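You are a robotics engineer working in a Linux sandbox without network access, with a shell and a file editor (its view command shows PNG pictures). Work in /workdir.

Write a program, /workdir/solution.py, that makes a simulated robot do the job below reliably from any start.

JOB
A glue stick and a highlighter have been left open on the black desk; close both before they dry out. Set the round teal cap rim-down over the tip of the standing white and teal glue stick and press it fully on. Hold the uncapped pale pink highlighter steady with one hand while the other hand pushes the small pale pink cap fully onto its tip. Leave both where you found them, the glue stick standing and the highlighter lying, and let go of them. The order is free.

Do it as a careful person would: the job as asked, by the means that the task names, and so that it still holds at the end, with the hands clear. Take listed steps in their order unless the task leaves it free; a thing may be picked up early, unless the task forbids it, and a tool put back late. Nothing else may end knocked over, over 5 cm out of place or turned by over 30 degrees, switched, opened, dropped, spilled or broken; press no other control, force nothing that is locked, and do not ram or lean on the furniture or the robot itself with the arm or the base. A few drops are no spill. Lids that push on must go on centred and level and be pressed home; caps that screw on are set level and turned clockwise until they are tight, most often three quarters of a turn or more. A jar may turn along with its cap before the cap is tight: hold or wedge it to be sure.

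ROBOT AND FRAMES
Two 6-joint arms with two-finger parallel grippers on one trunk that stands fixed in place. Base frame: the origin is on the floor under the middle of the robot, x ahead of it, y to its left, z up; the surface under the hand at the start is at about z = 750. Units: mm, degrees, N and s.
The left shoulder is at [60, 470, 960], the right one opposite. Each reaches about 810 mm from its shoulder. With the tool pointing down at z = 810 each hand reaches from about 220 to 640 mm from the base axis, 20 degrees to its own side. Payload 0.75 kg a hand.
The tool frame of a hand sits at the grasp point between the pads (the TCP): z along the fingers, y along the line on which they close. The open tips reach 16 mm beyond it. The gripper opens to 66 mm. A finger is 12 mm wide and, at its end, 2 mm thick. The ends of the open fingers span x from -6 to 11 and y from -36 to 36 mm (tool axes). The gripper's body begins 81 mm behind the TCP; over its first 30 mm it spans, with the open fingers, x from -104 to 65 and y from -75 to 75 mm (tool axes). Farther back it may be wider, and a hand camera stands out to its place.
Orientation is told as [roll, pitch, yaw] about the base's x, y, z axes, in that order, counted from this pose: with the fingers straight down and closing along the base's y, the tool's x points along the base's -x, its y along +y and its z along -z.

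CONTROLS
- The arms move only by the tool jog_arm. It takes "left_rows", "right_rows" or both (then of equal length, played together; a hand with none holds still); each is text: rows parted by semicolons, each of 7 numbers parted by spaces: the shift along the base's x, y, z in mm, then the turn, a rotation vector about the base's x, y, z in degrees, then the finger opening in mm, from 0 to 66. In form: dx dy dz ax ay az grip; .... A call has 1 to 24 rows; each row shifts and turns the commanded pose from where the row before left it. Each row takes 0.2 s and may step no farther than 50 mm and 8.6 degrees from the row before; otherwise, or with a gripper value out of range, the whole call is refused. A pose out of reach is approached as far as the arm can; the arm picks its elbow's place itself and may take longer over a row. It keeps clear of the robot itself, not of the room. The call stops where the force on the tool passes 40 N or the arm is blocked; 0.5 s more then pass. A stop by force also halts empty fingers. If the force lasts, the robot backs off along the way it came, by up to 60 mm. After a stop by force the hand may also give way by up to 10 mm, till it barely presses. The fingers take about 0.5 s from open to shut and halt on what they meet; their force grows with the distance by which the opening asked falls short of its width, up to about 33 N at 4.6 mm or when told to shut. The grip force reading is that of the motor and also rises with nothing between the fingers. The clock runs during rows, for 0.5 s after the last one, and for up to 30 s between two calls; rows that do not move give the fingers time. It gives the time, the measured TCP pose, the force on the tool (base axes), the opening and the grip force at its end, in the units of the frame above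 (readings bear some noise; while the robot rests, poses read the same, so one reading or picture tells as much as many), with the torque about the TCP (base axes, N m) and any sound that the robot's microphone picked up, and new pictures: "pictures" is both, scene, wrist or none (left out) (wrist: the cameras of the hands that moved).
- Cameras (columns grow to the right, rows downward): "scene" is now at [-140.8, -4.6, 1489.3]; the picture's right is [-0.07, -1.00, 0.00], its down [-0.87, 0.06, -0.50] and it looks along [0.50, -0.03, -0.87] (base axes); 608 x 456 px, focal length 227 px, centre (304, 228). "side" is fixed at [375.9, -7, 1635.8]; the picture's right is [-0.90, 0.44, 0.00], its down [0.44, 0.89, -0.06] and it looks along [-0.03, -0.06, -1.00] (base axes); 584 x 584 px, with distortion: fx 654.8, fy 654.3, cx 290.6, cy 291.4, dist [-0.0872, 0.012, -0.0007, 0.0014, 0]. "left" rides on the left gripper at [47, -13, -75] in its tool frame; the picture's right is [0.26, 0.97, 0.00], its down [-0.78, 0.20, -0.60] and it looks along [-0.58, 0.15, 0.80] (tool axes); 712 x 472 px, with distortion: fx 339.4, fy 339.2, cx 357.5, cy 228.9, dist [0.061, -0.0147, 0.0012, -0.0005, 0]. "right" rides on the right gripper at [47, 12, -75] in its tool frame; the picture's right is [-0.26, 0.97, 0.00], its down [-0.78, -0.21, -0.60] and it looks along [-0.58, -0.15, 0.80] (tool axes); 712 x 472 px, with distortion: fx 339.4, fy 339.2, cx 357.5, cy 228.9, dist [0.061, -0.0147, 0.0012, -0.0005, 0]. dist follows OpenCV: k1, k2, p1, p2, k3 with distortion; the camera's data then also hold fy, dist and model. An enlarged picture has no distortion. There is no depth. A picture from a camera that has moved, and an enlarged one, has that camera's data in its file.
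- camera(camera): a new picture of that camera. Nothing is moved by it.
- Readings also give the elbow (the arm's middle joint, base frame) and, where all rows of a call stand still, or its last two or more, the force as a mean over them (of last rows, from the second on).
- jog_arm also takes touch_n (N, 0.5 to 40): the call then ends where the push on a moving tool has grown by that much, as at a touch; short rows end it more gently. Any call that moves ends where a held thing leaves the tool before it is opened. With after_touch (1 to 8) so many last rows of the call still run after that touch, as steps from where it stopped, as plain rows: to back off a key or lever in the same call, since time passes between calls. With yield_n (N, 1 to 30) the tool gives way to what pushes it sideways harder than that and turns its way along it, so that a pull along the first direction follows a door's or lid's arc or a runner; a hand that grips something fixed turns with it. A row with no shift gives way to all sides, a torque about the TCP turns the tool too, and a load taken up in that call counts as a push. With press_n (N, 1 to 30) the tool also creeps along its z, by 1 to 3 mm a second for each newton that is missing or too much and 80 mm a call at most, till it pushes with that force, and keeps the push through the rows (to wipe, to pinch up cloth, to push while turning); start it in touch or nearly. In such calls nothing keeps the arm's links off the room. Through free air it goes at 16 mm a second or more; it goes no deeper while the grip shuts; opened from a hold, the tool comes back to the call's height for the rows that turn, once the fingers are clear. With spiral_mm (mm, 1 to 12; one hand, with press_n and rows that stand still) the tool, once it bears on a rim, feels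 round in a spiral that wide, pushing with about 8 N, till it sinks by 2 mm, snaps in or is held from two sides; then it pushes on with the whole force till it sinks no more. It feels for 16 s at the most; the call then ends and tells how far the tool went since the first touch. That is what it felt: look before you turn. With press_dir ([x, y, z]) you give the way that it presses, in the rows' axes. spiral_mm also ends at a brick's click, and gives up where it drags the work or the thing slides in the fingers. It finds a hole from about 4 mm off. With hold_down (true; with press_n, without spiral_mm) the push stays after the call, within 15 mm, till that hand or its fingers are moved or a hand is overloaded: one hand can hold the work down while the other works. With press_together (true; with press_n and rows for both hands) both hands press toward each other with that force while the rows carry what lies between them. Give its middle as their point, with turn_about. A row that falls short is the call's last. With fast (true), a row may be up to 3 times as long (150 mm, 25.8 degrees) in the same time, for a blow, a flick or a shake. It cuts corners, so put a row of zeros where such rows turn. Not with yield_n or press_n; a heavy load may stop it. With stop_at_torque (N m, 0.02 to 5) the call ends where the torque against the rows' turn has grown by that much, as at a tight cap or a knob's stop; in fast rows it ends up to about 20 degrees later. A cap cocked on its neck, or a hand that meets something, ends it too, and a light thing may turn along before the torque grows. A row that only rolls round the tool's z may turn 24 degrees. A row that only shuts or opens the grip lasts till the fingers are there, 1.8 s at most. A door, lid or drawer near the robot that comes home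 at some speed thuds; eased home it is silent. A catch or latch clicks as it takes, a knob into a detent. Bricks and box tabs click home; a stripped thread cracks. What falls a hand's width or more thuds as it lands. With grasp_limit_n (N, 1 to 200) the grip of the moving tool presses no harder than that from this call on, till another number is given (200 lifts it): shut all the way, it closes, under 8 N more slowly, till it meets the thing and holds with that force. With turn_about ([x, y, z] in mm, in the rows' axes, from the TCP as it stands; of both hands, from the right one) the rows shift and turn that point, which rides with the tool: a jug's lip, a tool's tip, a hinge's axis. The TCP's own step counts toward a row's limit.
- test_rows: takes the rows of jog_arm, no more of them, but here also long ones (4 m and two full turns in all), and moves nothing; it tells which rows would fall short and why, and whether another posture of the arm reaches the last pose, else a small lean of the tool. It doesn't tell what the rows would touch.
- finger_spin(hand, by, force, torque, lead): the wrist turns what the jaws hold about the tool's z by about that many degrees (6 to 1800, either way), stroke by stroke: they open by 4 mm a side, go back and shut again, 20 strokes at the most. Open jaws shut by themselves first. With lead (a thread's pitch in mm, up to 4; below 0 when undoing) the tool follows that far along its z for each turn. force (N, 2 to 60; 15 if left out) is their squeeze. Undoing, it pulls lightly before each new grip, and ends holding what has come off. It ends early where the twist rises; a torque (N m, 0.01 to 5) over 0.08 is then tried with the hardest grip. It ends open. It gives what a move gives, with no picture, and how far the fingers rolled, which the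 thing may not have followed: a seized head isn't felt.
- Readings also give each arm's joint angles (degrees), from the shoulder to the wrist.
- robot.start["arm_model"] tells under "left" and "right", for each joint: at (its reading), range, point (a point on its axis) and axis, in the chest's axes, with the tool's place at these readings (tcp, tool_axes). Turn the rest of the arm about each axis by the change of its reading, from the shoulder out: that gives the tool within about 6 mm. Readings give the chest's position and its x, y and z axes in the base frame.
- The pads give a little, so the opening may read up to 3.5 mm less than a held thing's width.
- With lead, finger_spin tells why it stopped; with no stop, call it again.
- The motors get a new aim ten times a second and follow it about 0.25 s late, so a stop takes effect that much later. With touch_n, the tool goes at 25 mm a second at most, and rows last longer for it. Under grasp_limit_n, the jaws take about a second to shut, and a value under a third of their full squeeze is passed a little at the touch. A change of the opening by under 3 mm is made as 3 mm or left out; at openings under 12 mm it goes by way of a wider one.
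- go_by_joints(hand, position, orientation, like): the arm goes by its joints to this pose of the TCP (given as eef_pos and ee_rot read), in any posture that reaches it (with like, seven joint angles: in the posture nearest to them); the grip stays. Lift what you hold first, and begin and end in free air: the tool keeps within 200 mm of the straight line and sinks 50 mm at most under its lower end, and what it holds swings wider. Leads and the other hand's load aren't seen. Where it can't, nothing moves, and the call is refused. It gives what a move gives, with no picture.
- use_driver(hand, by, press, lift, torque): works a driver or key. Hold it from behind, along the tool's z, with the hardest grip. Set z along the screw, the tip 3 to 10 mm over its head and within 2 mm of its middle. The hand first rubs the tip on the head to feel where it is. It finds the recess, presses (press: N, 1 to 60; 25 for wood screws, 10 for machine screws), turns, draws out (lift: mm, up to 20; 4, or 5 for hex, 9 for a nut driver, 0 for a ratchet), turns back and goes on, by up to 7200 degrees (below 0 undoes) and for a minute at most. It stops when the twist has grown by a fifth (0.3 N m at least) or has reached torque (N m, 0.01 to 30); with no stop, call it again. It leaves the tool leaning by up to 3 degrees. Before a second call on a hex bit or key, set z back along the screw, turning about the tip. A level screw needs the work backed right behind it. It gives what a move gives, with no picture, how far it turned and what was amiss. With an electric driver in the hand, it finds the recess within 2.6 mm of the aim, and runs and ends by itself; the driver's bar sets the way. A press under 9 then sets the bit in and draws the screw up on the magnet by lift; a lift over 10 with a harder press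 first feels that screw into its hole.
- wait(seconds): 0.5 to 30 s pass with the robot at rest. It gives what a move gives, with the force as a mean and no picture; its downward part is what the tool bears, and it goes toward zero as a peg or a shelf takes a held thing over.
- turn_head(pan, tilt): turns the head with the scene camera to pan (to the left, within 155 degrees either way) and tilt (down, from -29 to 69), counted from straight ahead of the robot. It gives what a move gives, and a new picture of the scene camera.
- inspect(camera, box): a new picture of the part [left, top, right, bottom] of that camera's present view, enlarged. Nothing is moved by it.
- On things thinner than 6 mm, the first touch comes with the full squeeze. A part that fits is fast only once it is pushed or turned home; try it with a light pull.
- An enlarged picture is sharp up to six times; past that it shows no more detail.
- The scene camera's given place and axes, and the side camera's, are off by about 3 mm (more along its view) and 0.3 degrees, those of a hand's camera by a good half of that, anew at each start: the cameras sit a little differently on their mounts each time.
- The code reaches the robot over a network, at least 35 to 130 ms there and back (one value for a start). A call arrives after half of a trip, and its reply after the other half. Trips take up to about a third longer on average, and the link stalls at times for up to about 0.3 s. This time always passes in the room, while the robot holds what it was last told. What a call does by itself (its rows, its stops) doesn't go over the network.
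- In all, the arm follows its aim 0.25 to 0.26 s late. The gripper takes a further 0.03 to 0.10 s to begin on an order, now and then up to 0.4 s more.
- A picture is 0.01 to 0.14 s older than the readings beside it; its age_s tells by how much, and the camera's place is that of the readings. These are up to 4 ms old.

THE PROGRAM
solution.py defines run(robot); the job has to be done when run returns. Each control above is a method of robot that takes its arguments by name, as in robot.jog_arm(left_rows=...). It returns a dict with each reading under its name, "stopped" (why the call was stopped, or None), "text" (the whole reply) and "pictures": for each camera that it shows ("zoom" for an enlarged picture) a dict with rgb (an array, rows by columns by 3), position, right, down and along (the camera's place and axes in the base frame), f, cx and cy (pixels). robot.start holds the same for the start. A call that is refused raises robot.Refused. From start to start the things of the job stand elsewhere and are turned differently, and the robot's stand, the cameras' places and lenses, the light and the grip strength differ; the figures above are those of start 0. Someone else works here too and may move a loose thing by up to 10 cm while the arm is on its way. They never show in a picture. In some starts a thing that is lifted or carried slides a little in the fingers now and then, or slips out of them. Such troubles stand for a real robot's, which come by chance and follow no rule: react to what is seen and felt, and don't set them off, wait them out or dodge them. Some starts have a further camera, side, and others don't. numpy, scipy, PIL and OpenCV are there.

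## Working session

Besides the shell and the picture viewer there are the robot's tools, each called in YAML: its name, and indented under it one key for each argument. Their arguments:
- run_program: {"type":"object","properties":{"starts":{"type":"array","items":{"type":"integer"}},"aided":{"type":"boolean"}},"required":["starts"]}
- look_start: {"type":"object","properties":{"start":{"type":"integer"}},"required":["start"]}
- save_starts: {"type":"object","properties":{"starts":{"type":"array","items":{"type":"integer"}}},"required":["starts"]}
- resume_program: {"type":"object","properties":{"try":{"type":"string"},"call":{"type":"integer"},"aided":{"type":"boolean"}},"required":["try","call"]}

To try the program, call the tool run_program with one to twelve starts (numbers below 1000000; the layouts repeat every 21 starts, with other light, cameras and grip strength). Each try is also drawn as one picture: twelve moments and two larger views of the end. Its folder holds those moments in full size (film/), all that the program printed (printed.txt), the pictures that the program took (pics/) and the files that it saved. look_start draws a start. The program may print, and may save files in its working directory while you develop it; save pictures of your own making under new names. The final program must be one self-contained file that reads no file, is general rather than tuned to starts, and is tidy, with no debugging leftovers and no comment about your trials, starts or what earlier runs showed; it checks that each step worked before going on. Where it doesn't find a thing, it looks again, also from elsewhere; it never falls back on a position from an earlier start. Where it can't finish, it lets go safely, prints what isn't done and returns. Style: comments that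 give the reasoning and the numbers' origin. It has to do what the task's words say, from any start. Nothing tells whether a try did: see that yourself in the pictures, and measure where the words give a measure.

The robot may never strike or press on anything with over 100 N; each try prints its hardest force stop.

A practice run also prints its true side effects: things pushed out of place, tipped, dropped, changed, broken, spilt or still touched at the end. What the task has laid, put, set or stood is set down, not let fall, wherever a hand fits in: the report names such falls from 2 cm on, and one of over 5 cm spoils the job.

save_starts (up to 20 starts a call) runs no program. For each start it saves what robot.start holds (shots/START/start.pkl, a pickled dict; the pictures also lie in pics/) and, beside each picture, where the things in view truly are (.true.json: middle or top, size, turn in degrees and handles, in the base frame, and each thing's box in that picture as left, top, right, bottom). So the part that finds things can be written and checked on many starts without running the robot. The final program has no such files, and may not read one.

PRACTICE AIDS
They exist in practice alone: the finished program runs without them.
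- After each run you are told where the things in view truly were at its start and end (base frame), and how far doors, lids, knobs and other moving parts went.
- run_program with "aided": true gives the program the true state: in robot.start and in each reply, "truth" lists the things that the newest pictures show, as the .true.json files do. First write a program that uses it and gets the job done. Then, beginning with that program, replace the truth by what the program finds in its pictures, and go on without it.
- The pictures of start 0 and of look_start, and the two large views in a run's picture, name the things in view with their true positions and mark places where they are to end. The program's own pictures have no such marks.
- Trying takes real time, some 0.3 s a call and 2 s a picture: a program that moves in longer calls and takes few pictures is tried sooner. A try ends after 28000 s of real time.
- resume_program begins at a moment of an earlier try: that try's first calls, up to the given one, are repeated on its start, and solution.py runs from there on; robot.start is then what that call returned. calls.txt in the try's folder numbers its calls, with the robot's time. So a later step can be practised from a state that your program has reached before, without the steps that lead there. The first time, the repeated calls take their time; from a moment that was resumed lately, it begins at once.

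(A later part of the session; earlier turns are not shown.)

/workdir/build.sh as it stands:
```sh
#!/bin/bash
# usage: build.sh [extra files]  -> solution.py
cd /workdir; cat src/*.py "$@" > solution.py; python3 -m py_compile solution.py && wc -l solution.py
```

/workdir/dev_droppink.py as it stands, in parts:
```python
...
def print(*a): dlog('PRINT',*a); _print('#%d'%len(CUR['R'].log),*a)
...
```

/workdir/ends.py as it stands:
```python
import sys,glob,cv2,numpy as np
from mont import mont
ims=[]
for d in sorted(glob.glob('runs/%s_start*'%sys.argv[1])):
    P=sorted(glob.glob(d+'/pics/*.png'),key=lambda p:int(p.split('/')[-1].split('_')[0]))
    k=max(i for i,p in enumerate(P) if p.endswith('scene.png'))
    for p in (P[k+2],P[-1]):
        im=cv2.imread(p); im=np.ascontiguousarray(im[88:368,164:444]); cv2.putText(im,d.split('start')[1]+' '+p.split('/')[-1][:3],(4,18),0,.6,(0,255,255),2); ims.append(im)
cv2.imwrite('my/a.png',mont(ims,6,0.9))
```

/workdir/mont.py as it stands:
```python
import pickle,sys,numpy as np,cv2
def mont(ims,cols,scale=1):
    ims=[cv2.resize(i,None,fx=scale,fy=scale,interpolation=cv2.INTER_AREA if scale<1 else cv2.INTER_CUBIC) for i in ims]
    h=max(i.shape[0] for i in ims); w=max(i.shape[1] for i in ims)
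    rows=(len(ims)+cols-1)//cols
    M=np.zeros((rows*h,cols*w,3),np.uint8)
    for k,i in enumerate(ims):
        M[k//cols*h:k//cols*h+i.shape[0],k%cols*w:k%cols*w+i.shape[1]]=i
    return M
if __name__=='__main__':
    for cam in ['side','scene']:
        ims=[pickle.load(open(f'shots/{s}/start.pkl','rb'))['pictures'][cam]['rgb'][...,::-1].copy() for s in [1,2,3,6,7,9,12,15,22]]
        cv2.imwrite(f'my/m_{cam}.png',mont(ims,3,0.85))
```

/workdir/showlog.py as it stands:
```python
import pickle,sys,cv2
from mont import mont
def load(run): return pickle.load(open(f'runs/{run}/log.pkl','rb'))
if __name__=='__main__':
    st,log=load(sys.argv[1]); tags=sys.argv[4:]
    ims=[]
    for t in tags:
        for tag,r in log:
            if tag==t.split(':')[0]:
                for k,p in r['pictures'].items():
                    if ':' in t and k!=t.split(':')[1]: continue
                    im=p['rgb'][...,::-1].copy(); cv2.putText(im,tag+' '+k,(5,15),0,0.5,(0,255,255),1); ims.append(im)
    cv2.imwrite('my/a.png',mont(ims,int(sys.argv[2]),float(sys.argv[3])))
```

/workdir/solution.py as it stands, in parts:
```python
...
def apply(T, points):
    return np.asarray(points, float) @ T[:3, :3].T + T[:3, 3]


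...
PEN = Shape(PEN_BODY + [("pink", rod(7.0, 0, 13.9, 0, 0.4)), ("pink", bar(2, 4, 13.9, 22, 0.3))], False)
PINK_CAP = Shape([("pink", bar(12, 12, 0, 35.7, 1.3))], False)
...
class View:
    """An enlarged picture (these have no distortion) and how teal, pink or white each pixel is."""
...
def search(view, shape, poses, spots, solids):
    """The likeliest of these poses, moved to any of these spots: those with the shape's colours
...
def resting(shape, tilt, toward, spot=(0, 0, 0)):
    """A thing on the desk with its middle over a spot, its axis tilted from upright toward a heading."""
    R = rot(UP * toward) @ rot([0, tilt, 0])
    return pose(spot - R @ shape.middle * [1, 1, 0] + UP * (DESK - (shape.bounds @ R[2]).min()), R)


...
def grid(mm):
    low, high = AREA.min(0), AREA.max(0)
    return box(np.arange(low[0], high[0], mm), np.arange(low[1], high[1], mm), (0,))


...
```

View /workdir/my/a.png

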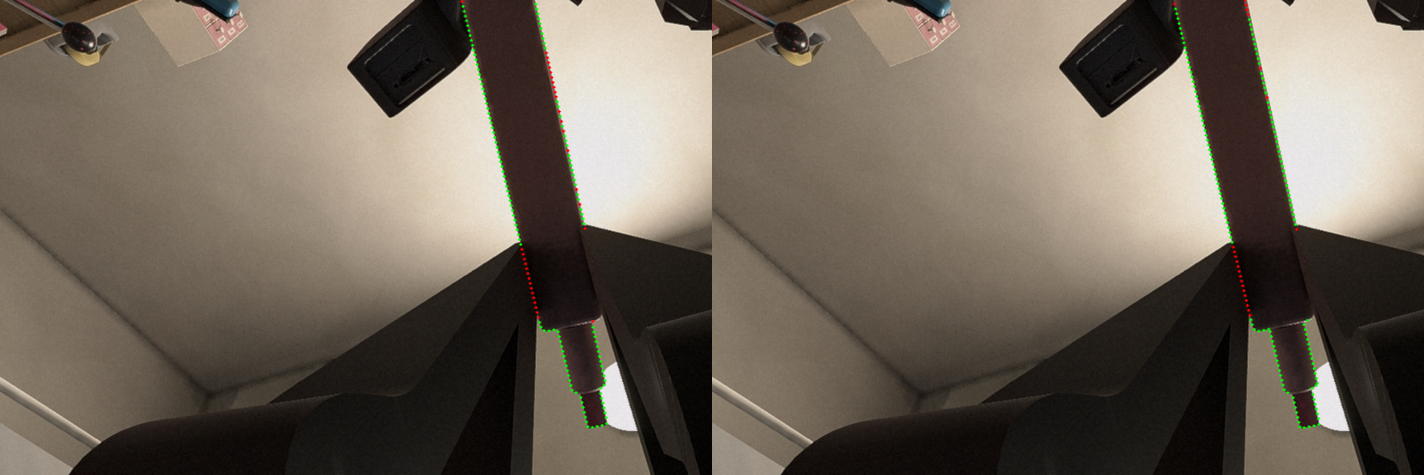

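```bash
cd /workdir && cat > t55.py <<'E'
from devlib import *
import json,re
from PIL import Image
part=int(sys.argv[1]); seen=set(); n=0; bad=[]
for d in sorted(glob.glob('runs/0[34]*_start*'),reverse=True):
    s=int(d.split('start')[1])
    if s in seen or s%2!=part: continue
    P=sorted(glob.glob(d+'/pics/*_zoom.png'),key=lambda p:int(p.split('/')[-1].split('_')[0]))
    tr={}
    for f in glob.glob('shots/%d/pics/*.true.json'%(s%21))+glob.glob('shots/%d/pics/*.true.json'%(s%21+21)):
        j=json.load(open(f))
        for t in (j if isinstance(j,list) else j['things']): tr.setdefault(t['name'],t)
    if not P or 'highlighter' not in tr: continue
    seen.add(s); p=json.load(open(P[0][:-3]+'json')); p['rgb']=np.array(Image.open(P[0]).convert('RGB'))
    if p['position'][2]<1400 or p['f']>900: continue
    v=View(p); c=np.array(tr['highlighter']['centre']); n+=1
    for name,sh,poses,want in (('pen',PEN,[resting(PEN,90,k) for k in range(0,360,5)],c),('cap',PINK_CAP,[resting(PINK_CAP,0,k) for k in range(0,90,15)],c+[53,10,12])):
        e=[round(np.linalg.norm(apply(T,sh.middle)-want)) for T in search(v,sh,poses,grid(3),[])]
        if not e or e[0]>28: bad.append((s,name,e))
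print(n,bad)
E
(OMP_NUM_THREADS=1 python3 t55.py 0 & OMP_NUM_THREADS=1 python3 t55.py 1; wait); echo old; (export SRC=src_v11; OMP_NUM_THREADS=1 python3 t55.py 0 & OMP_NUM_THREADS=1 python3 t55.py 1; wait); ./build.sh; awk 'length>120' solution.py; cp -r src src_v12
```

```text
33 []
34 []
old
33 []
34 []
1652 solution.py
```

run_program:
  starts: [1011,1012,1013,1014,1015,1016,1017,1018,1019,1020,1021]
  aided: false

```text
start 1011: the program ran to its end; ended at 172 s after 193 calls; force stops 0; side effects: none; picture: runs/045_start1011/film.png
truly, at the start (base frame, mm): glue stick middle [465.0, -106.0, 791.0], turned 4.0 degrees; highlighter middle [329.0, -152.0, 756.0], turned -45.0 degrees; glue stick cap middle [488.0, 7.0, 767.0], turned -135.0 degrees; highlighter cap middle [382.0, -141.0, 768.0], turned -135.0 degrees; review notepad middle [443.0, -376.0, 752.0], turned -134.0 degrees; flower ruler middle [513.0, -337.0, 751.0], turned -134.0 degrees; bead bracelet middle [520.0, -271.0, 755.0], turned -135.0 degrees; chilli sticker sheet middle [367.0, -466.0, 750.0], its own corners [[345.0, -359.0, 750.0], [260.0, -448.0, 751.0], [389.0, -572.0, 750.0], [474.0, -483.0, 750.0]], 100% lying open; dark rose sticker middle [540.0, -419.0, 750.0], turned -135.0 degrees; bouquet sticker middle [573.0, -312.0, 750.0], turned -135.0 degrees; cushion sticker middle [511.0, -457.0, 750.0], turned -135.0 degrees; tube cap middle [351.0, -527.0, 764.0], turned 42.0 degrees; reading sticker middle [574.0, -229.0, 750.0], turned -135.0 degrees; library card sticker middle [613.0, -274.0, 750.0], turned -135.0 degrees; eye patch sachet middle [272.0, -534.0, 754.0], turned -130.0 degrees; hand cream tube middle [388.0, -569.0, 760.0],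 turned 42.0 degrees
truly, at the end (base frame, mm): glue stick middle [470.0, -102.0, 791.0], turned 4.0 degrees; highlighter middle [331.0, -148.0, 756.0], turned -45.0 degrees; review notepad middle [443.0, -376.0, 752.0], turned -134.0 degrees; chilli sticker sheet middle [367.0, -466.0, 750.0], its own corners [[345.0, -359.0, 750.0], [260.0, -448.0, 751.0], [389.0, -572.0, 750.0], [474.0, -483.0, 750.0]], 100% lying open; tube cap middle [351.0, -527.0, 764.0], turned 42.0 degrees; eye patch sachet middle [272.0, -534.0, 754.0], turned -130.0 degrees; glue stick cap middle [470.0, -102.0, 830.0], turned -132.0 degrees; flower ruler middle [513.0, -337.0, 751.0], turned -134.0 degrees; bead bracelet middle [520.0, -271.0, 755.0], turned -135.0 degrees; highlighter cap middle [381.0, -98.0, 756.0], turned 130.0 degrees; hand cream tube middle [388.0, -569.0, 760.0], turned 42.0 degrees; cushion sticker middle [511.0, -457.0, 750.0], turned -135.0 degrees; dark rose sticker middle [540.0, -419.0, 750.0], turned -135.0 degrees; bouquet sticker middle [573.0, -312.0, 750.0], turned -135.0 degrees; face mask sachet middle [216.0, -604.0, 751.0], turned -133.0 degrees; reading sticker middle [574.0, -229.0, 750.0], turned -135.0 degrees
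truly, parts that move: ink pad lid turns from 0 (shut) to 180 (open) degrees: 180 at the start, 180 to 180 on the way, 180 at the end

start 1012: the program ran to its end; ended at 237 s after 236 calls; force stops 0; side effects: none; picture: runs/045_start1012/film.png
truly, at the start (base frame, mm): glue stick middle [418.0, 16.0, 791.0], turned 37.0 degrees; highlighter middle [364.0, -116.0, 756.0], turned -45.0 degrees; highlighter cap middle [417.0, -106.0, 768.0], turned -135.0 degrees; glue stick cap middle [523.0, 42.0, 767.0], turned -135.0 degrees; bead bracelet middle [556.0, -236.0, 755.0], turned -135.0 degrees; review notepad middle [478.0, -340.0, 752.0], turned -134.0 degrees; flower ruler middle [548.0, -302.0, 751.0], turned -134.0 degrees; reading sticker middle [610.0, -194.0, 750.0], turned -135.0 degrees; bouquet sticker middle [608.0, -277.0, 750.0], turned -135.0 degrees; chilli sticker sheet middle [402.0, -430.0, 750.0], its own corners [[381.0, -324.0, 750.0], [295.0, -413.0, 751.0], [424.0, -537.0, 750.0], [510.0, -448.0, 750.0]], 100% lying open; blossom note pack middle [662.0, -140.0, 751.0], turned -135.0 degrees; library card sticker middle [648.0, -239.0, 750.0], turned -135.0 degrees; dark rose sticker middle [576.0, -384.0, 750.0], turned -135.0 degrees; cushion sticker middle [547.0, -422.0, 750.0], turned -135.0 degrees; tube cap middle [387.0, -492.0, 764.0], turned 42.0 degrees; coffee sticker middle [705.0, -181.0, 751.0], turned -135.0 degrees
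truly, at the end (base frame, mm): glue stick middle [419.0, 14.0, 791.0], turned 37.0 degrees; highlighter middle [366.0, -114.0, 756.0], turned -45.0 degrees; chilli sticker sheet middle [402.0, -430.0, 750.0], its own corners [[381.0, -324.0, 750.0], [295.0, -413.0, 751.0], [424.0, -537.0, 750.0], [510.0, -448.0, 750.0]], 100% lying open; tube cap middle [387.0, -492.0, 764.0], turned 42.0 degrees; eye patch sachet middle [307.0, -498.0, 754.0], turned -130.0 degrees; review notepad middle [478.0, -340.0, 752.0], turned -134.0 degrees; hand cream tube middle [424.0, -534.0, 760.0], turned 42.0 degrees; face mask sachet middle [251.0, -568.0, 751.0], turned -133.0 degrees; flower ruler middle [548.0, -302.0, 751.0], turned -134.0 degrees; cushion sticker middle [547.0, -422.0, 750.0], turned -135.0 degrees; bead bracelet middle [556.0, -236.0, 755.0], turned -135.0 degrees; lip mask sachet middle [394.0, -584.0, 752.0], turned -134.0 degrees; dark rose sticker middle [576.0, -384.0, 750.0], turned -135.0 degrees; glue stick cap middle [419.0, 14.0, 830.0], turned -88.0 degrees; highlighter cap middle [417.0, -64.0, 756.0], turned -45.0 degrees; index tab pack middle [522.0, -556.0, 751.0], turned -136.0 degrees

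start 1013: the program ran to its end; ended at 267 s after 314 calls; force stops 0; side effects: none; picture: runs/045_start1013/film.png
truly, at the start (base frame, mm): glue stick middle [469.0, 9.0, 791.0], turned 88.0 degrees; highlighter middle [329.0, -81.0, 756.0], turned -45.0 degrees; glue stick cap middle [488.0, 78.0, 767.0], turned -135.0 degrees; highlighter cap middle [382.0, -71.0, 768.0], turned -135.0 degrees; review notepad middle [443.0, -305.0, 752.0], turned -134.0 degrees; bead bracelet middle [520.0, -200.0, 755.0], turned -135.0 degrees; torn sticker middle [684.0, -16.0, 750.0], turned -123.0 degrees; blossom note pack middle [626.0, -105.0, 751.0], turned -135.0 degrees
truly, at the end (base frame, mm): glue stick middle [468.0, 10.0, 791.0], turned 88.0 degrees; highlighter middle [330.0, -80.0, 756.0], turned -45.0 degrees; chilli sticker sheet middle [367.0, -395.0, 750.0], its own corners [[345.0, -289.0, 750.0], [260.0, -377.0, 751.0], [389.0, -502.0, 750.0], [474.0, -413.0, 750.0]], 100% lying open; tube cap middle [351.0, -457.0, 764.0], turned 42.0 degrees; eye patch sachet middle [272.0, -463.0, 754.0], turned -130.0 degrees; review notepad middle [443.0, -305.0, 752.0], turned -134.0 degrees; hand cream tube middle [388.0, -499.0, 760.0], turned 42.0 degrees; cushion sticker middle [511.0, -387.0, 750.0], turned -135.0 degrees; flower ruler middle [513.0, -266.0, 751.0], turned -134.0 degrees; face mask sachet middle [216.0, -533.0, 751.0], turned -133.0 degrees; lip mask sachet middle [359.0, -549.0, 752.0], turned -134.0 degrees; dark rose sticker middle [540.0, -349.0, 750.0], turned -135.0 degrees; bead bracelet middle [520.0, -200.0, 755.0], turned -135.0 degrees; index tab pack middle [487.0, -520.0, 751.0], turned -136.0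 degrees; tweezer arm middle [538.0, -443.0, 754.0], turned to -0.0 degrees (shut 0.0, open 3.0); tweezers middle [539.0, -449.0, 751.0], turned -42.0 degrees
truly, parts that move: tweezer arm turns from 0 (shut) to 3 (open) degrees: -0 at the start, -0 to -0 on the way, -0 at the end; ink pad lid turns from 0 (shut) to 180 (open) degrees: 180 at the start, 180 to 180 on the way, 180 at the end
Beginning anew: the highlighter slipped out of the right hand.

start 1014: the program ran to its end; ended at 257 s after 255 calls; force stops 0; side effects: none; picture: runs/045_start1014/film.png
truly, at the start (base frame, mm): glue stick middle [324.0, -20.0, 791.0], turned -61.0 degrees; highlighter middle [294.0, -116.0, 756.0], turned -45.0 degrees; glue stick cap middle [453.0, 42.0, 767.0], turned -135.0 degrees; highlighter cap middle [346.0, -106.0, 768.0], turned -135.0 degrees; bead bracelet middle [485.0, -236.0, 755.0], turned -135.0 degrees; review notepad middle [408.0, -340.0, 752.0], turned -134.0 degrees; flower ruler middle [477.0, -302.0, 751.0], turned -134.0 degrees; reading sticker middle [539.0, -194.0, 750.0], turned -135.0 degrees; bouquet sticker middle [537.0, -277.0, 750.0], turned -135.0 degrees; chilli sticker sheet middle [332.0, -430.0, 750.0], its own corners [[310.0, -324.0, 750.0], [224.0, -413.0, 751.0], [353.0, -537.0, 750.0], [439.0, -448.0, 750.0]], 100% lying open
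truly, at the end (base frame, mm): glue stick middle [325.0, -21.0, 791.0], turned -61.0 degrees; highlighter middle [295.0, -113.0, 756.0], turned -45.0 degrees; review notepad middle [408.0, -340.0, 752.0], turned -134.0 degrees; chilli sticker sheet middle [332.0, -430.0, 750.0], its own corners [[310.0, -324.0, 750.0], [224.0, -413.0, 751.0], [353.0, -537.0, 750.0], [439.0, -448.0, 750.0]], 100% lying open; tube cap middle [316.0, -492.0, 764.0], turned 42.0 degrees; eye patch sachet middle [237.0, -498.0, 754.0], turned -130.0 degrees; flower ruler middle [477.0, -302.0, 751.0], turned -134.0 degrees; hand cream tube middle [353.0, -534.0, 760.0], turned 42.0 degrees; cushion sticker middle [476.0, -422.0, 750.0], turned -135.0 degrees; bead bracelet middle [485.0, -236.0, 755.0], turned -135.0 degrees; dark rose sticker middle [505.0, -384.0, 750.0], turned -135.0 degrees; glue stick cap middle [325.0, -21.0, 830.0], turned -149.0 degrees; bouquet sticker middle [537.0, -277.0, 750.0], turned -135.0 degrees; tweezer arm middle [503.0, -479.0, 754.0], turned to -0.0 degrees (shut 0.0, open 3.0); tweezers middle [504.0, -484.0, 751.0], turned -42.0 degrees; lip mask sachet middle [323.0, -584.0, 752.0], turned -134.0 degrees
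truly, parts that move: tweezer arm turns from 0 (shut) to 3 (open) degrees: -0 at the start, -0 to -0 on the way, -0 at the end

start 1015: the program ran to its end; ended at 261 s after 280 calls; force stops 0; side effects: none; picture: runs/045_start1015/film.png
truly, at the start (base frame, mm): glue stick middle [396.0, -3.0, 791.0], turned -84.0 degrees; highlighter middle [258.0, -81.0, 756.0], turned -45.0 degrees; highlighter cap middle [311.0, -71.0, 768.0], turned -135.0 degrees; glue stick cap middle [417.0, 78.0, 767.0], turned -135.0 degrees; bead bracelet middle [450.0, -200.0, 755.0], turned -135.0 degrees; reading sticker middle [504.0, -158.0, 750.0], turned -135.0 degrees; flower ruler middle [442.0, -266.0, 751.0], turned -134.0 degrees; review notepad middle [372.0, -305.0, 752.0], turned -134.0 degrees; blossom note pack middle [556.0, -105.0, 751.0], turned -135.0 degrees; bouquet sticker middle [502.0, -241.0, 750.0], turned -135.0 degrees; library card sticker middle [542.0, -203.0, 750.0], turned -135.0 degrees; coffee sticker middle [599.0, -146.0, 751.0], turned -135.0 degrees; dark rose sticker middle [470.0, -349.0, 750.0], turned -135.0 degrees; potion sticker middle [596.0, -220.0, 750.0], turned -135.0 degrees; chilli sticker sheet middle [296.0, -395.0, 750.0], its own corners [[275.0, -289.0, 750.0], [189.0, -377.0, 751.0], [318.0, -501.0, 750.0], [404.0, -413.0, 750.0]], 100% lying open; cushion sticker middle [441.0, -387.0, 750.0], turned -135.0 degrees
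truly, at the end (base frame, mm): glue stick middle [401.0, -4.0, 791.0], turned -85.0 degrees; highlighter middle [259.0, -78.0, 756.0], turned -135.0 degrees; review notepad middle [372.0, -305.0, 752.0], turned -134.0 degrees; chilli sticker sheet middle [296.0, -395.0, 750.0], its own corners [[275.0, -289.0, 750.0], [189.0, -377.0, 751.0], [318.0, -501.0, 750.0], [404.0, -413.0, 750.0]], 100% lying open; tube cap middle [281.0, -457.0, 764.0], turned 42.0 degrees; flower ruler middle [442.0, -266.0, 751.0], turned -134.0 degrees; cushion sticker middle [441.0, -387.0, 750.0], turned -135.0 degrees; hand cream tube middle [318.0, -499.0, 760.0], turned 42.0 degrees; dark rose sticker middle [470.0, -349.0, 750.0], turned -135.0 degrees; eye patch sachet middle [201.0, -463.0, 754.0], turned -130.0 degrees; bead bracelet middle [450.0, -200.0, 755.0], turned -135.0 degrees; tweezer arm middle [468.0, -443.0, 754.0], turned to -0.0 degrees (shut 0.0, open 3.0); tweezers middle [469.0, -449.0, 751.0], turned -42.0 degrees; bouquet sticker middle [502.0, -241.0, 750.0], turned -135.0 degrees; rose bookmark middle [459.0, -469.0, 751.0], its own corners [[415.0, -401.0, 751.0], [387.0, -431.0, 750.0], [503.0, -536.0, 750.0], [530.0, -506.0, 750.0]], 100% lying open; index tab pack middle [416.0, -520.0, 751.0], turned -136.0 degrees
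truly, parts that move: tweezer arm turns from 0 (shut) to 3 (open) degrees: -0 at the start, -0 to -0 on the way, -0 at the end; ink pad lid turns from 0 (shut) to 180 (open) degrees: 180 at the start, 180 to 180 on the way, 180 at the end
Beginning anew: the highlighter slipped out of the right hand.

start 1016: the program ran to its end; ended at 310 s after 359 calls; force stops 0; side effects: none; picture: runs/045_start1016/film.png
truly, at the start (base frame, mm): glue stick middle [436.0, -18.0, 791.0], turned 130.0 degrees; highlighter middle [364.0, -116.0, 756.0], turned -45.0 degrees; highlighter cap middle [417.0, -106.0, 768.0], turned -135.0 degrees; glue stick cap middle [523.0, 42.0, 767.0], turned -135.0 degrees; review notepad middle [478.0, -340.0, 752.0], turned -134.0 degrees; bead bracelet middle [556.0, -236.0, 755.0], turned -135.0 degrees; flower ruler middle [548.0, -302.0, 751.0], turned -134.0 degrees; chilli sticker sheet middle [402.0, -430.0, 750.0], its own corners [[381.0, -324.0, 750.0], [295.0, -413.0, 751.0], [424.0, -537.0, 750.0], [510.0, -448.0, 750.0]], 100% lying open; reading sticker middle [610.0, -194.0, 750.0], turned -135.0 degrees; bouquet sticker middle [608.0, -277.0, 750.0], turned -135.0 degrees; tube cap middle [387.0, -492.0, 764.0], turned 42.0 degrees; blossom note pack middle [662.0, -140.0, 751.0], turned -135.0 degrees; eye patch sachet middle [307.0, -498.0, 754.0], turned -130.0 degrees; library card sticker middle [648.0, -239.0, 750.0], turned -135.0 degrees; dark rose sticker middle [576.0, -384.0, 750.0], turned -135.0 degrees; cushion sticker middle [547.0, -422.0, 750.0], turned -135.0 degrees
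truly, at the end (base frame, mm): glue stick middle [439.0, -20.0, 791.0], turned 130.0 degrees; highlighter middle [367.0, -114.0, 756.0], turned -45.0 degrees; chilli sticker sheet middle [402.0, -430.0, 750.0], its own corners [[381.0, -324.0, 750.0], [295.0, -413.0, 751.0], [424.0, -537.0, 750.0], [510.0, -448.0, 750.0]], 100% lying open; eye patch sachet middle [307.0, -498.0, 754.0], turned -130.0 degrees; tube cap middle [387.0, -492.0, 764.0], turned 42.0 degrees; review notepad middle [478.0, -340.0, 752.0], turned -134.0 degrees; hand cream tube middle [424.0, -534.0, 760.0], turned 42.0 degrees; face mask sachet middle [251.0, -568.0, 751.0], turned -133.0 degrees; flower ruler middle [548.0, -302.0, 751.0], turned -134.0 degrees; cushion sticker middle [547.0, -422.0, 750.0], turned -135.0 degrees; bead bracelet middle [556.0, -236.0, 755.0], turned -135.0 degrees; lip mask sachet middle [394.0, -584.0, 752.0], turned -134.0 degrees; dark rose sticker middle [576.0, -384.0, 750.0], turned -135.0 degrees; glue stick cap middle [439.0, -20.0, 830.0], turned -116.0 degrees; highlighter cap middle [417.0, -63.0, 756.0], turned -45.0 degrees; index tab pack middle [522.0, -556.0, 751.0], turned -136.0 degrees
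truly, parts that move: tweezer arm turns from 0 (shut) to 3 (open) degrees: -0 at the start, -0 to -0 on the way, -0 at the end; ink pad lid turns from 0 (shut) to 180 (open) degrees: 180 at the start, 180 to 180 on the way, 180 at the end

start 1017: the program ran to its end; ended at 195 s after 212 calls; force stops 0; side effects: none; picture: runs/045_start1017/film.png
truly, at the start (base frame, mm): glue stick middle [531.0, -23.0, 791.0], turned -115.0 degrees; highlighter middle [329.0, -81.0, 756.0], turned -45.0 degrees; highlighter cap middle [382.0, -71.0, 768.0], turned -135.0 degrees; review notepad middle [443.0, -305.0, 752.0], turned -134.0 degrees; bead bracelet middle [520.0, -200.0, 755.0], turned -135.0 degrees; glue stick cap middle [488.0, 78.0, 767.0], turned -135.0 degrees; flower ruler middle [513.0, -266.0, 751.0], turned -134.0 degrees; chilli sticker sheet middle [367.0, -395.0, 750.0], its own corners [[345.0, -289.0, 750.0], [260.0, -377.0, 751.0], [389.0, -501.0, 750.0], [474.0, -413.0, 750.0]], 100% lying open; bouquet sticker middle [573.0, -241.0, 750.0], turned -135.0 degrees; reading sticker middle [574.0, -158.0, 750.0], turned -135.0 degrees; dark rose sticker middle [540.0, -349.0, 750.0], turned -135.0 degrees; cushion sticker middle [511.0, -387.0, 750.0], turned -135.0 degrees; library card sticker middle [613.0, -203.0, 750.0], turned -135.0 degrees; tube cap middle [351.0, -457.0, 764.0], turned 42.0 degrees; blossom note pack middle [626.0, -104.0, 751.0], turned -135.0 degrees; book coaster middle [604.0, -346.0, 752.0], turned -135.0 degrees
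truly, at the end (base frame, mm): glue stick middle [531.0, -24.0, 791.0], turned -117.0 degrees; highlighter middle [328.0, -82.0, 756.0], turned -45.0 degrees; chilli sticker sheet middle [367.0, -395.0, 750.0], its own corners [[345.0, -289.0, 750.0], [260.0, -377.0, 751.0], [389.0, -501.0, 750.0], [474.0, -413.0, 750.0]], 100% lying open; tube cap middle [351.0, -457.0, 764.0], turned 42.0 degrees; review notepad middle [443.0, -305.0, 752.0], turned -134.0 degrees; eye patch sachet middle [272.0, -463.0, 754.0], turned -130.0 degrees; hand cream tube middle [388.0, -499.0, 760.0], turned 42.0 degrees; cushion sticker middle [511.0, -387.0, 750.0], turned -135.0 degrees; flower ruler middle [513.0, -266.0, 751.0], turned -134.0 degrees; face mask sachet middle [216.0, -533.0, 751.0], turned -133.0 degrees; dark rose sticker middle [540.0, -349.0, 750.0], turned -135.0 degrees; lip mask sachet middle [359.0, -549.0, 752.0], turned -134.0 degrees; bead bracelet middle [520.0, -200.0, 755.0], turned -135.0 degrees; index tab pack middle [487.0, -520.0, 751.0], turned -136.0 degrees; tweezer arm middle [538.0, -443.0, 754.0], turned to -0.0 degrees (shut 0.0, open 3.0); tweezers middle [540.0, -449.0, 751.0], turned -42.0 degrees
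truly, parts that move: tweezer arm turns from 0 (shut) to 3 (open) degrees: -0 at the start, -0 to -0 on the way, -0 at the end; ink pad lid turns from 0 (shut) to 180 (open) degrees: 180 at the start, 180 to 180 on the way, 180 at the end

start 1018: the program ran to its end; ended at 174 s after 204 calls; force stops 0; side effects: none; picture: runs/045_start1018/film.png
truly, at the start (base frame, mm): glue stick middle [393.0, 37.0, 791.0], turned -98.0 degrees; highlighter middle [364.0, -116.0, 756.0], turned -45.0 degrees; highlighter cap middle [417.0, -106.0, 768.0], turned -135.0 degrees; glue stick cap middle [523.0, 42.0, 767.0], turned -135.0 degrees; bead bracelet middle [556.0, -236.0, 755.0], turned -135.0 degrees; review notepad middle [478.0, -340.0, 752.0], turned -134.0 degrees; flower ruler middle [548.0, -302.0, 751.0], turned -134.0 degrees; reading sticker middle [610.0, -194.0, 750.0], turned -135.0 degrees; chilli sticker sheet middle [402.0, -430.0, 750.0], its own corners [[381.0, -324.0, 750.0], [295.0, -413.0, 751.0], [424.0, -537.0, 750.0], [510.0, -448.0, 750.0]], 100% lying open; bouquet sticker middle [608.0, -277.0, 750.0], turned -135.0 degrees
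truly, at the end (base frame, mm): glue stick middle [395.0, 38.0, 791.0], turned -97.0 degrees; highlighter middle [363.0, -117.0, 756.0], turned -45.0 degrees; chilli sticker sheet middle [402.0, -430.0, 750.0], its own corners [[381.0, -324.0, 750.0], [295.0, -413.0, 751.0], [424.0, -537.0, 750.0], [510.0, -448.0, 750.0]], 100% lying open; tube cap middle [387.0, -492.0, 764.0], turned 42.0 degrees; eye patch sachet middle [307.0, -498.0, 754.0], turned -130.0 degrees; review notepad middle [478.0, -340.0, 752.0], turned -134.0 degrees; hand cream tube middle [424.0, -534.0, 760.0], turned 42.0 degrees; glue stick cap middle [395.0, 38.0, 830.0], turned -146.0 degrees; face mask sachet middle [251.0, -568.0, 751.0], turned -133.0 degrees; flower ruler middle [548.0, -302.0, 751.0], turned -134.0 degrees; cushion sticker middle [547.0, -422.0, 750.0], turned -135.0 degrees; bead bracelet middle [556.0, -236.0, 755.0], turned -135.0 degrees; lip mask sachet middle [394.0, -584.0, 752.0], turned -134.0 degrees; dark rose sticker middle [576.0, -384.0, 750.0], turned -135.0 degrees; highlighter cap middle [414.0, -66.0, 756.0], turned 135.0 degrees; index tab pack middle [522.0, -556.0, 751.0], turned -136.0 degrees
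truly, parts that move: ink pad lid turns from 0 (shut) to 180 (open) degrees: 180 at the start, 180 to 180 on the way, 180 at the end

start 1019: the program ran to its end; ended at 205 s after 227 calls; force stops 0; side effects: none; picture: runs/045_start1019/film.png
truly, at the start (base frame, mm): glue stick middle [462.0, -43.0, 791.0], turned 136.0 degrees; highlighter middle [329.0, -81.0, 756.0], turned -45.0 degrees; highlighter cap middle [382.0, -71.0, 768.0], turned -135.0 degrees; review notepad middle [443.0, -305.0, 752.0], turned -134.0 degrees; bead bracelet middle [520.0, -200.0, 755.0], turned -135.0 degrees; flower ruler middle [513.0, -266.0, 751.0], turned -134.0 degrees; chilli sticker sheet middle [367.0, -395.0, 750.0], its own corners [[345.0, -289.0, 750.0], [260.0, -377.0, 751.0], [389.0, -502.0, 750.0], [474.0, -413.0, 750.0]], 100% lying open; reading sticker middle [574.0, -158.0, 750.0], turned -135.0 degrees; glue stick cap middle [488.0, 78.0, 767.0], turned -135.0 degrees; bouquet sticker middle [573.0, -242.0, 750.0], turned -135.0 degrees; dark rose sticker middle [540.0, -349.0, 750.0], turned -135.0 degrees; tube cap middle [351.0, -457.0, 764.0], turned 42.0 degrees; library card sticker middle [612.0, -203.0, 750.0], turned -135.0 degrees; blossom note pack middle [626.0, -105.0, 751.0], turned -135.0 degrees; cushion sticker middle [511.0, -387.0, 750.0], turned -135.0 degrees; eye patch sachet middle [272.0, -463.0, 754.0], turned -130.0 degrees
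truly, at the end (base frame, mm): glue stick middle [462.0, -43.0, 791.0], turned 136.0 degrees; highlighter middle [329.0, -80.0, 756.0], turned -45.0 degrees; chilli sticker sheet middle [367.0, -395.0, 750.0], its own corners [[345.0, -289.0, 750.0], [260.0, -377.0, 751.0], [389.0, -502.0, 750.0], [474.0, -413.0, 750.0]], 100% lying open; tube cap middle [351.0, -457.0, 764.0], turned 42.0 degrees; eye patch sachet middle [272.0, -463.0, 754.0], turned -130.0 degrees; review notepad middle [443.0, -305.0, 752.0], turned -134.0 degrees; hand cream tube middle [388.0, -499.0, 760.0], turned 42.0 degrees; cushion sticker middle [511.0, -387.0, 750.0], turned -135.0 degrees; flower ruler middle [513.0, -266.0, 751.0], turned -134.0 degrees; face mask sachet middle [216.0, -533.0, 751.0], turned -133.0 degrees; lip mask sachet middle [359.0, -549.0, 752.0], turned -134.0 degrees; dark rose sticker middle [540.0, -349.0, 750.0], turned -135.0 degrees; bead bracelet middle [520.0, -200.0, 755.0], turned -135.0 degrees; index tab pack middle [487.0, -520.0, 751.0], turned -136.0 degrees; tweezer arm middle [538.0, -443.0, 754.0], turned to -0.0 degrees (shut 0.0, open 3.0); tweezers middle [539.0, -449.0, 751.0], turned -42.0 degrees
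truly, parts that move: tweezer arm turns from 0 (shut) to 3 (open) degrees: -0 at the start, -0 to -0 on the way, -0 at the end

start 1020: the program ran to its end; ended at 233 s after 305 calls; force stops 0; side effects: none; picture: runs/045_start1020/film.png
truly, at the start (base frame, mm): glue stick middle [392.0, 69.0, 791.0], turned -122.0 degrees; highlighter middle [329.0, -81.0, 756.0], turned -45.0 degrees; highlighter cap middle [382.0, -71.0, 768.0], turned -135.0 degrees; glue stick cap middle [488.0, 78.0, 767.0], turned -135.0 degrees; bead bracelet middle [520.0, -200.0, 755.0], turned -135.0 degrees; review notepad middle [443.0, -305.0, 752.0], turned -134.0 degrees; reading sticker middle [574.0, -158.0, 750.0], turned -135.0 degrees; flower ruler middle [513.0, -266.0, 751.0], turned -134.0 degrees; blossom note pack middle [626.0, -105.0, 751.0], turned -135.0 degrees; bouquet sticker middle [573.0, -242.0, 750.0], turned -135.0 degrees; library card sticker middle [612.0, -203.0, 750.0], turned -135.0 degrees; chilli sticker sheet middle [367.0, -395.0, 750.0], its own corners [[345.0, -289.0, 750.0], [260.0, -377.0, 751.0], [389.0, -502.0, 750.0], [474.0, -413.0, 750.0]], 100% lying open; dark rose sticker middle [540.0, -349.0, 750.0], turned -135.0 degrees; coffee sticker middle [669.0, -146.0, 751.0], turned -135.0 degrees; cushion sticker middle [511.0, -387.0, 750.0], turned -135.0 degrees; torn sticker middle [684.0, -16.0, 750.0], turned -123.0 degrees
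truly, at the end (base frame, mm): glue stick middle [393.0, 68.0, 791.0], turned -123.0 degrees; highlighter middle [329.0, -80.0, 756.0], turned -45.0 degrees; chilli sticker sheet middle [367.0, -395.0, 750.0], its own corners [[345.0, -289.0, 750.0], [260.0, -377.0, 751.0], [389.0, -502.0, 750.0], [474.0, -413.0, 750.0]], 100% lying open; tube cap middle [351.0, -457.0, 764.0], turned 42.0 degrees; eye patch sachet middle [272.0, -463.0, 754.0], turned -130.0 degrees; review notepad middle [443.0, -305.0, 752.0], turned -134.0 degrees; hand cream tube middle [388.0, -499.0, 760.0], turned 42.0 degrees; glue stick cap middle [393.0, 68.0, 830.0], turned -65.0 degrees; cushion sticker middle [511.0, -387.0, 750.0], turned -135.0 degrees; flower ruler middle [513.0, -266.0, 751.0], turned -134.0 degrees; face mask sachet middle [216.0, -533.0, 751.0], turned -133.0 degrees; lip mask sachet middle [359.0, -549.0, 752.0], turned -134.0 degrees; dark rose sticker middle [540.0, -349.0, 750.0], turned -135.0 degrees; bead bracelet middle [520.0, -200.0, 755.0], turned -135.0 degrees; index tab pack middle [487.0, -520.0, 751.0], turned -136.0 degrees; tweezer arm middle [538.0, -443.0, 754.0], turned to -0.0 degrees (shut 0.0, open 3.0)
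truly, parts that move: tweezer arm turns from 0 (shut) to 3 (open) degrees: -0 at the start, -0 to -0 on the way, -0 at the end

start 1021: the program ran to its end; ended at 238 s after 280 calls; force stops 0; side effects: none; picture: runs/045_start1021/film.png
truly, at the start (base frame, mm): glue stick middle [542.0, -9.0, 791.0], turned -37.0 degrees; highlighter middle [364.0, -116.0, 756.0], turned -45.0 degrees; highlighter cap middle [417.0, -106.0, 768.0], turned -135.0 degrees; glue stick cap middle [523.0, 42.0, 767.0], turned -135.0 degrees; review notepad middle [478.0, -340.0, 752.0], turned -134.0 degrees; bead bracelet middle [556.0, -236.0, 755.0], turned -135.0 degrees
truly, at the end (base frame, mm): glue stick middle [542.0, -9.0, 791.0], turned -35.0 degrees; highlighter middle [366.0, -114.0, 756.0], turned -45.0 degrees; chilli sticker sheet middle [402.0, -430.0, 750.0], its own corners [[381.0, -324.0, 750.0], [295.0, -413.0, 751.0], [424.0, -537.0, 750.0], [510.0, -448.0, 750.0]], 100% lying open; tube cap middle [387.0, -492.0, 764.0], turned 42.0 degrees; eye patch sachet middle [307.0, -498.0, 754.0], turned -130.0 degrees; review notepad middle [478.0, -340.0, 752.0], turned -134.0 degrees; hand cream tube middle [424.0, -534.0, 760.0], turned 42.0 degrees; flower ruler middle [548.0, -302.0, 751.0], turned -134.0 degrees; face mask sachet middle [251.0, -568.0, 751.0], turned -133.0 degrees; cushion sticker middle [547.0, -422.0, 750.0], turned -135.0 degrees; bead bracelet middle [556.0, -236.0, 755.0], turned -135.0 degrees; lip mask sachet middle [394.0, -584.0, 752.0], turned -134.0 degrees; dark rose sticker middle [576.0, -384.0, 750.0], turned -135.0 degrees; highlighter cap middle [417.0, -63.0, 756.0], turned 133.0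 degrees; index tab pack middle [522.0, -556.0, 751.0], turned -136.0 degrees; tweezer arm middle [574.0, -479.0, 754.0], turned to -0.0 degrees (shut 0.0, open 3.0)
truly, parts that move: tweezer arm turns from 0 (shut) to 3 (open) degrees: -0 at the start, -0 to -0 on the way, -0 at the end; ink pad lid turns from 0 (shut) to 180 (open) degrees: 180 at the start, 180 to 180 on the way, 180 at the end
```

```bash
cd /workdir && python3 ends.py 045; for d in runs/045_*; do echo $d $(cmp -s $d/solution.py solution.py && echo same) $(cat $d/printed.txt); done; python3 - <<'E'
import glob,cv2
from mont import mont
d='runs/045_start1015'
P=sorted(glob.glob(d+'/pics/*_zoom.png'),key=lambda p:int(p.split('/')[-1].split('_')[0]))
S=[p for p in sorted(glob.glob(d+'/pics/*_scene.png'))][1:]
ims=[]
for s in S:
    n=int(s.split('/')[-1][:3]); p=d+'/pics/%03d_zoom.png'%(n+1); im=cv2.imread(p); cv2.putText(im,str(n+1),(4,22),0,.8,(0,255,255),2); ims.append(im)
cv2.imwrite('my/b.png',mont(ims,3,0.8))
E
```

```text
runs/045_start1011 same
runs/045_start1012 same
runs/045_start1013 same Beginning anew: the highlighter slipped out of the right hand.
runs/045_start1014 same
runs/045_start1015 same Beginning anew: the highlighter slipped out of the right hand.
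runs/045_start1016 same
runs/045_start1017 same
runs/045_start1018 same
runs/045_start1019 same
runs/045_start1020 same
runs/045_start1021 same
```

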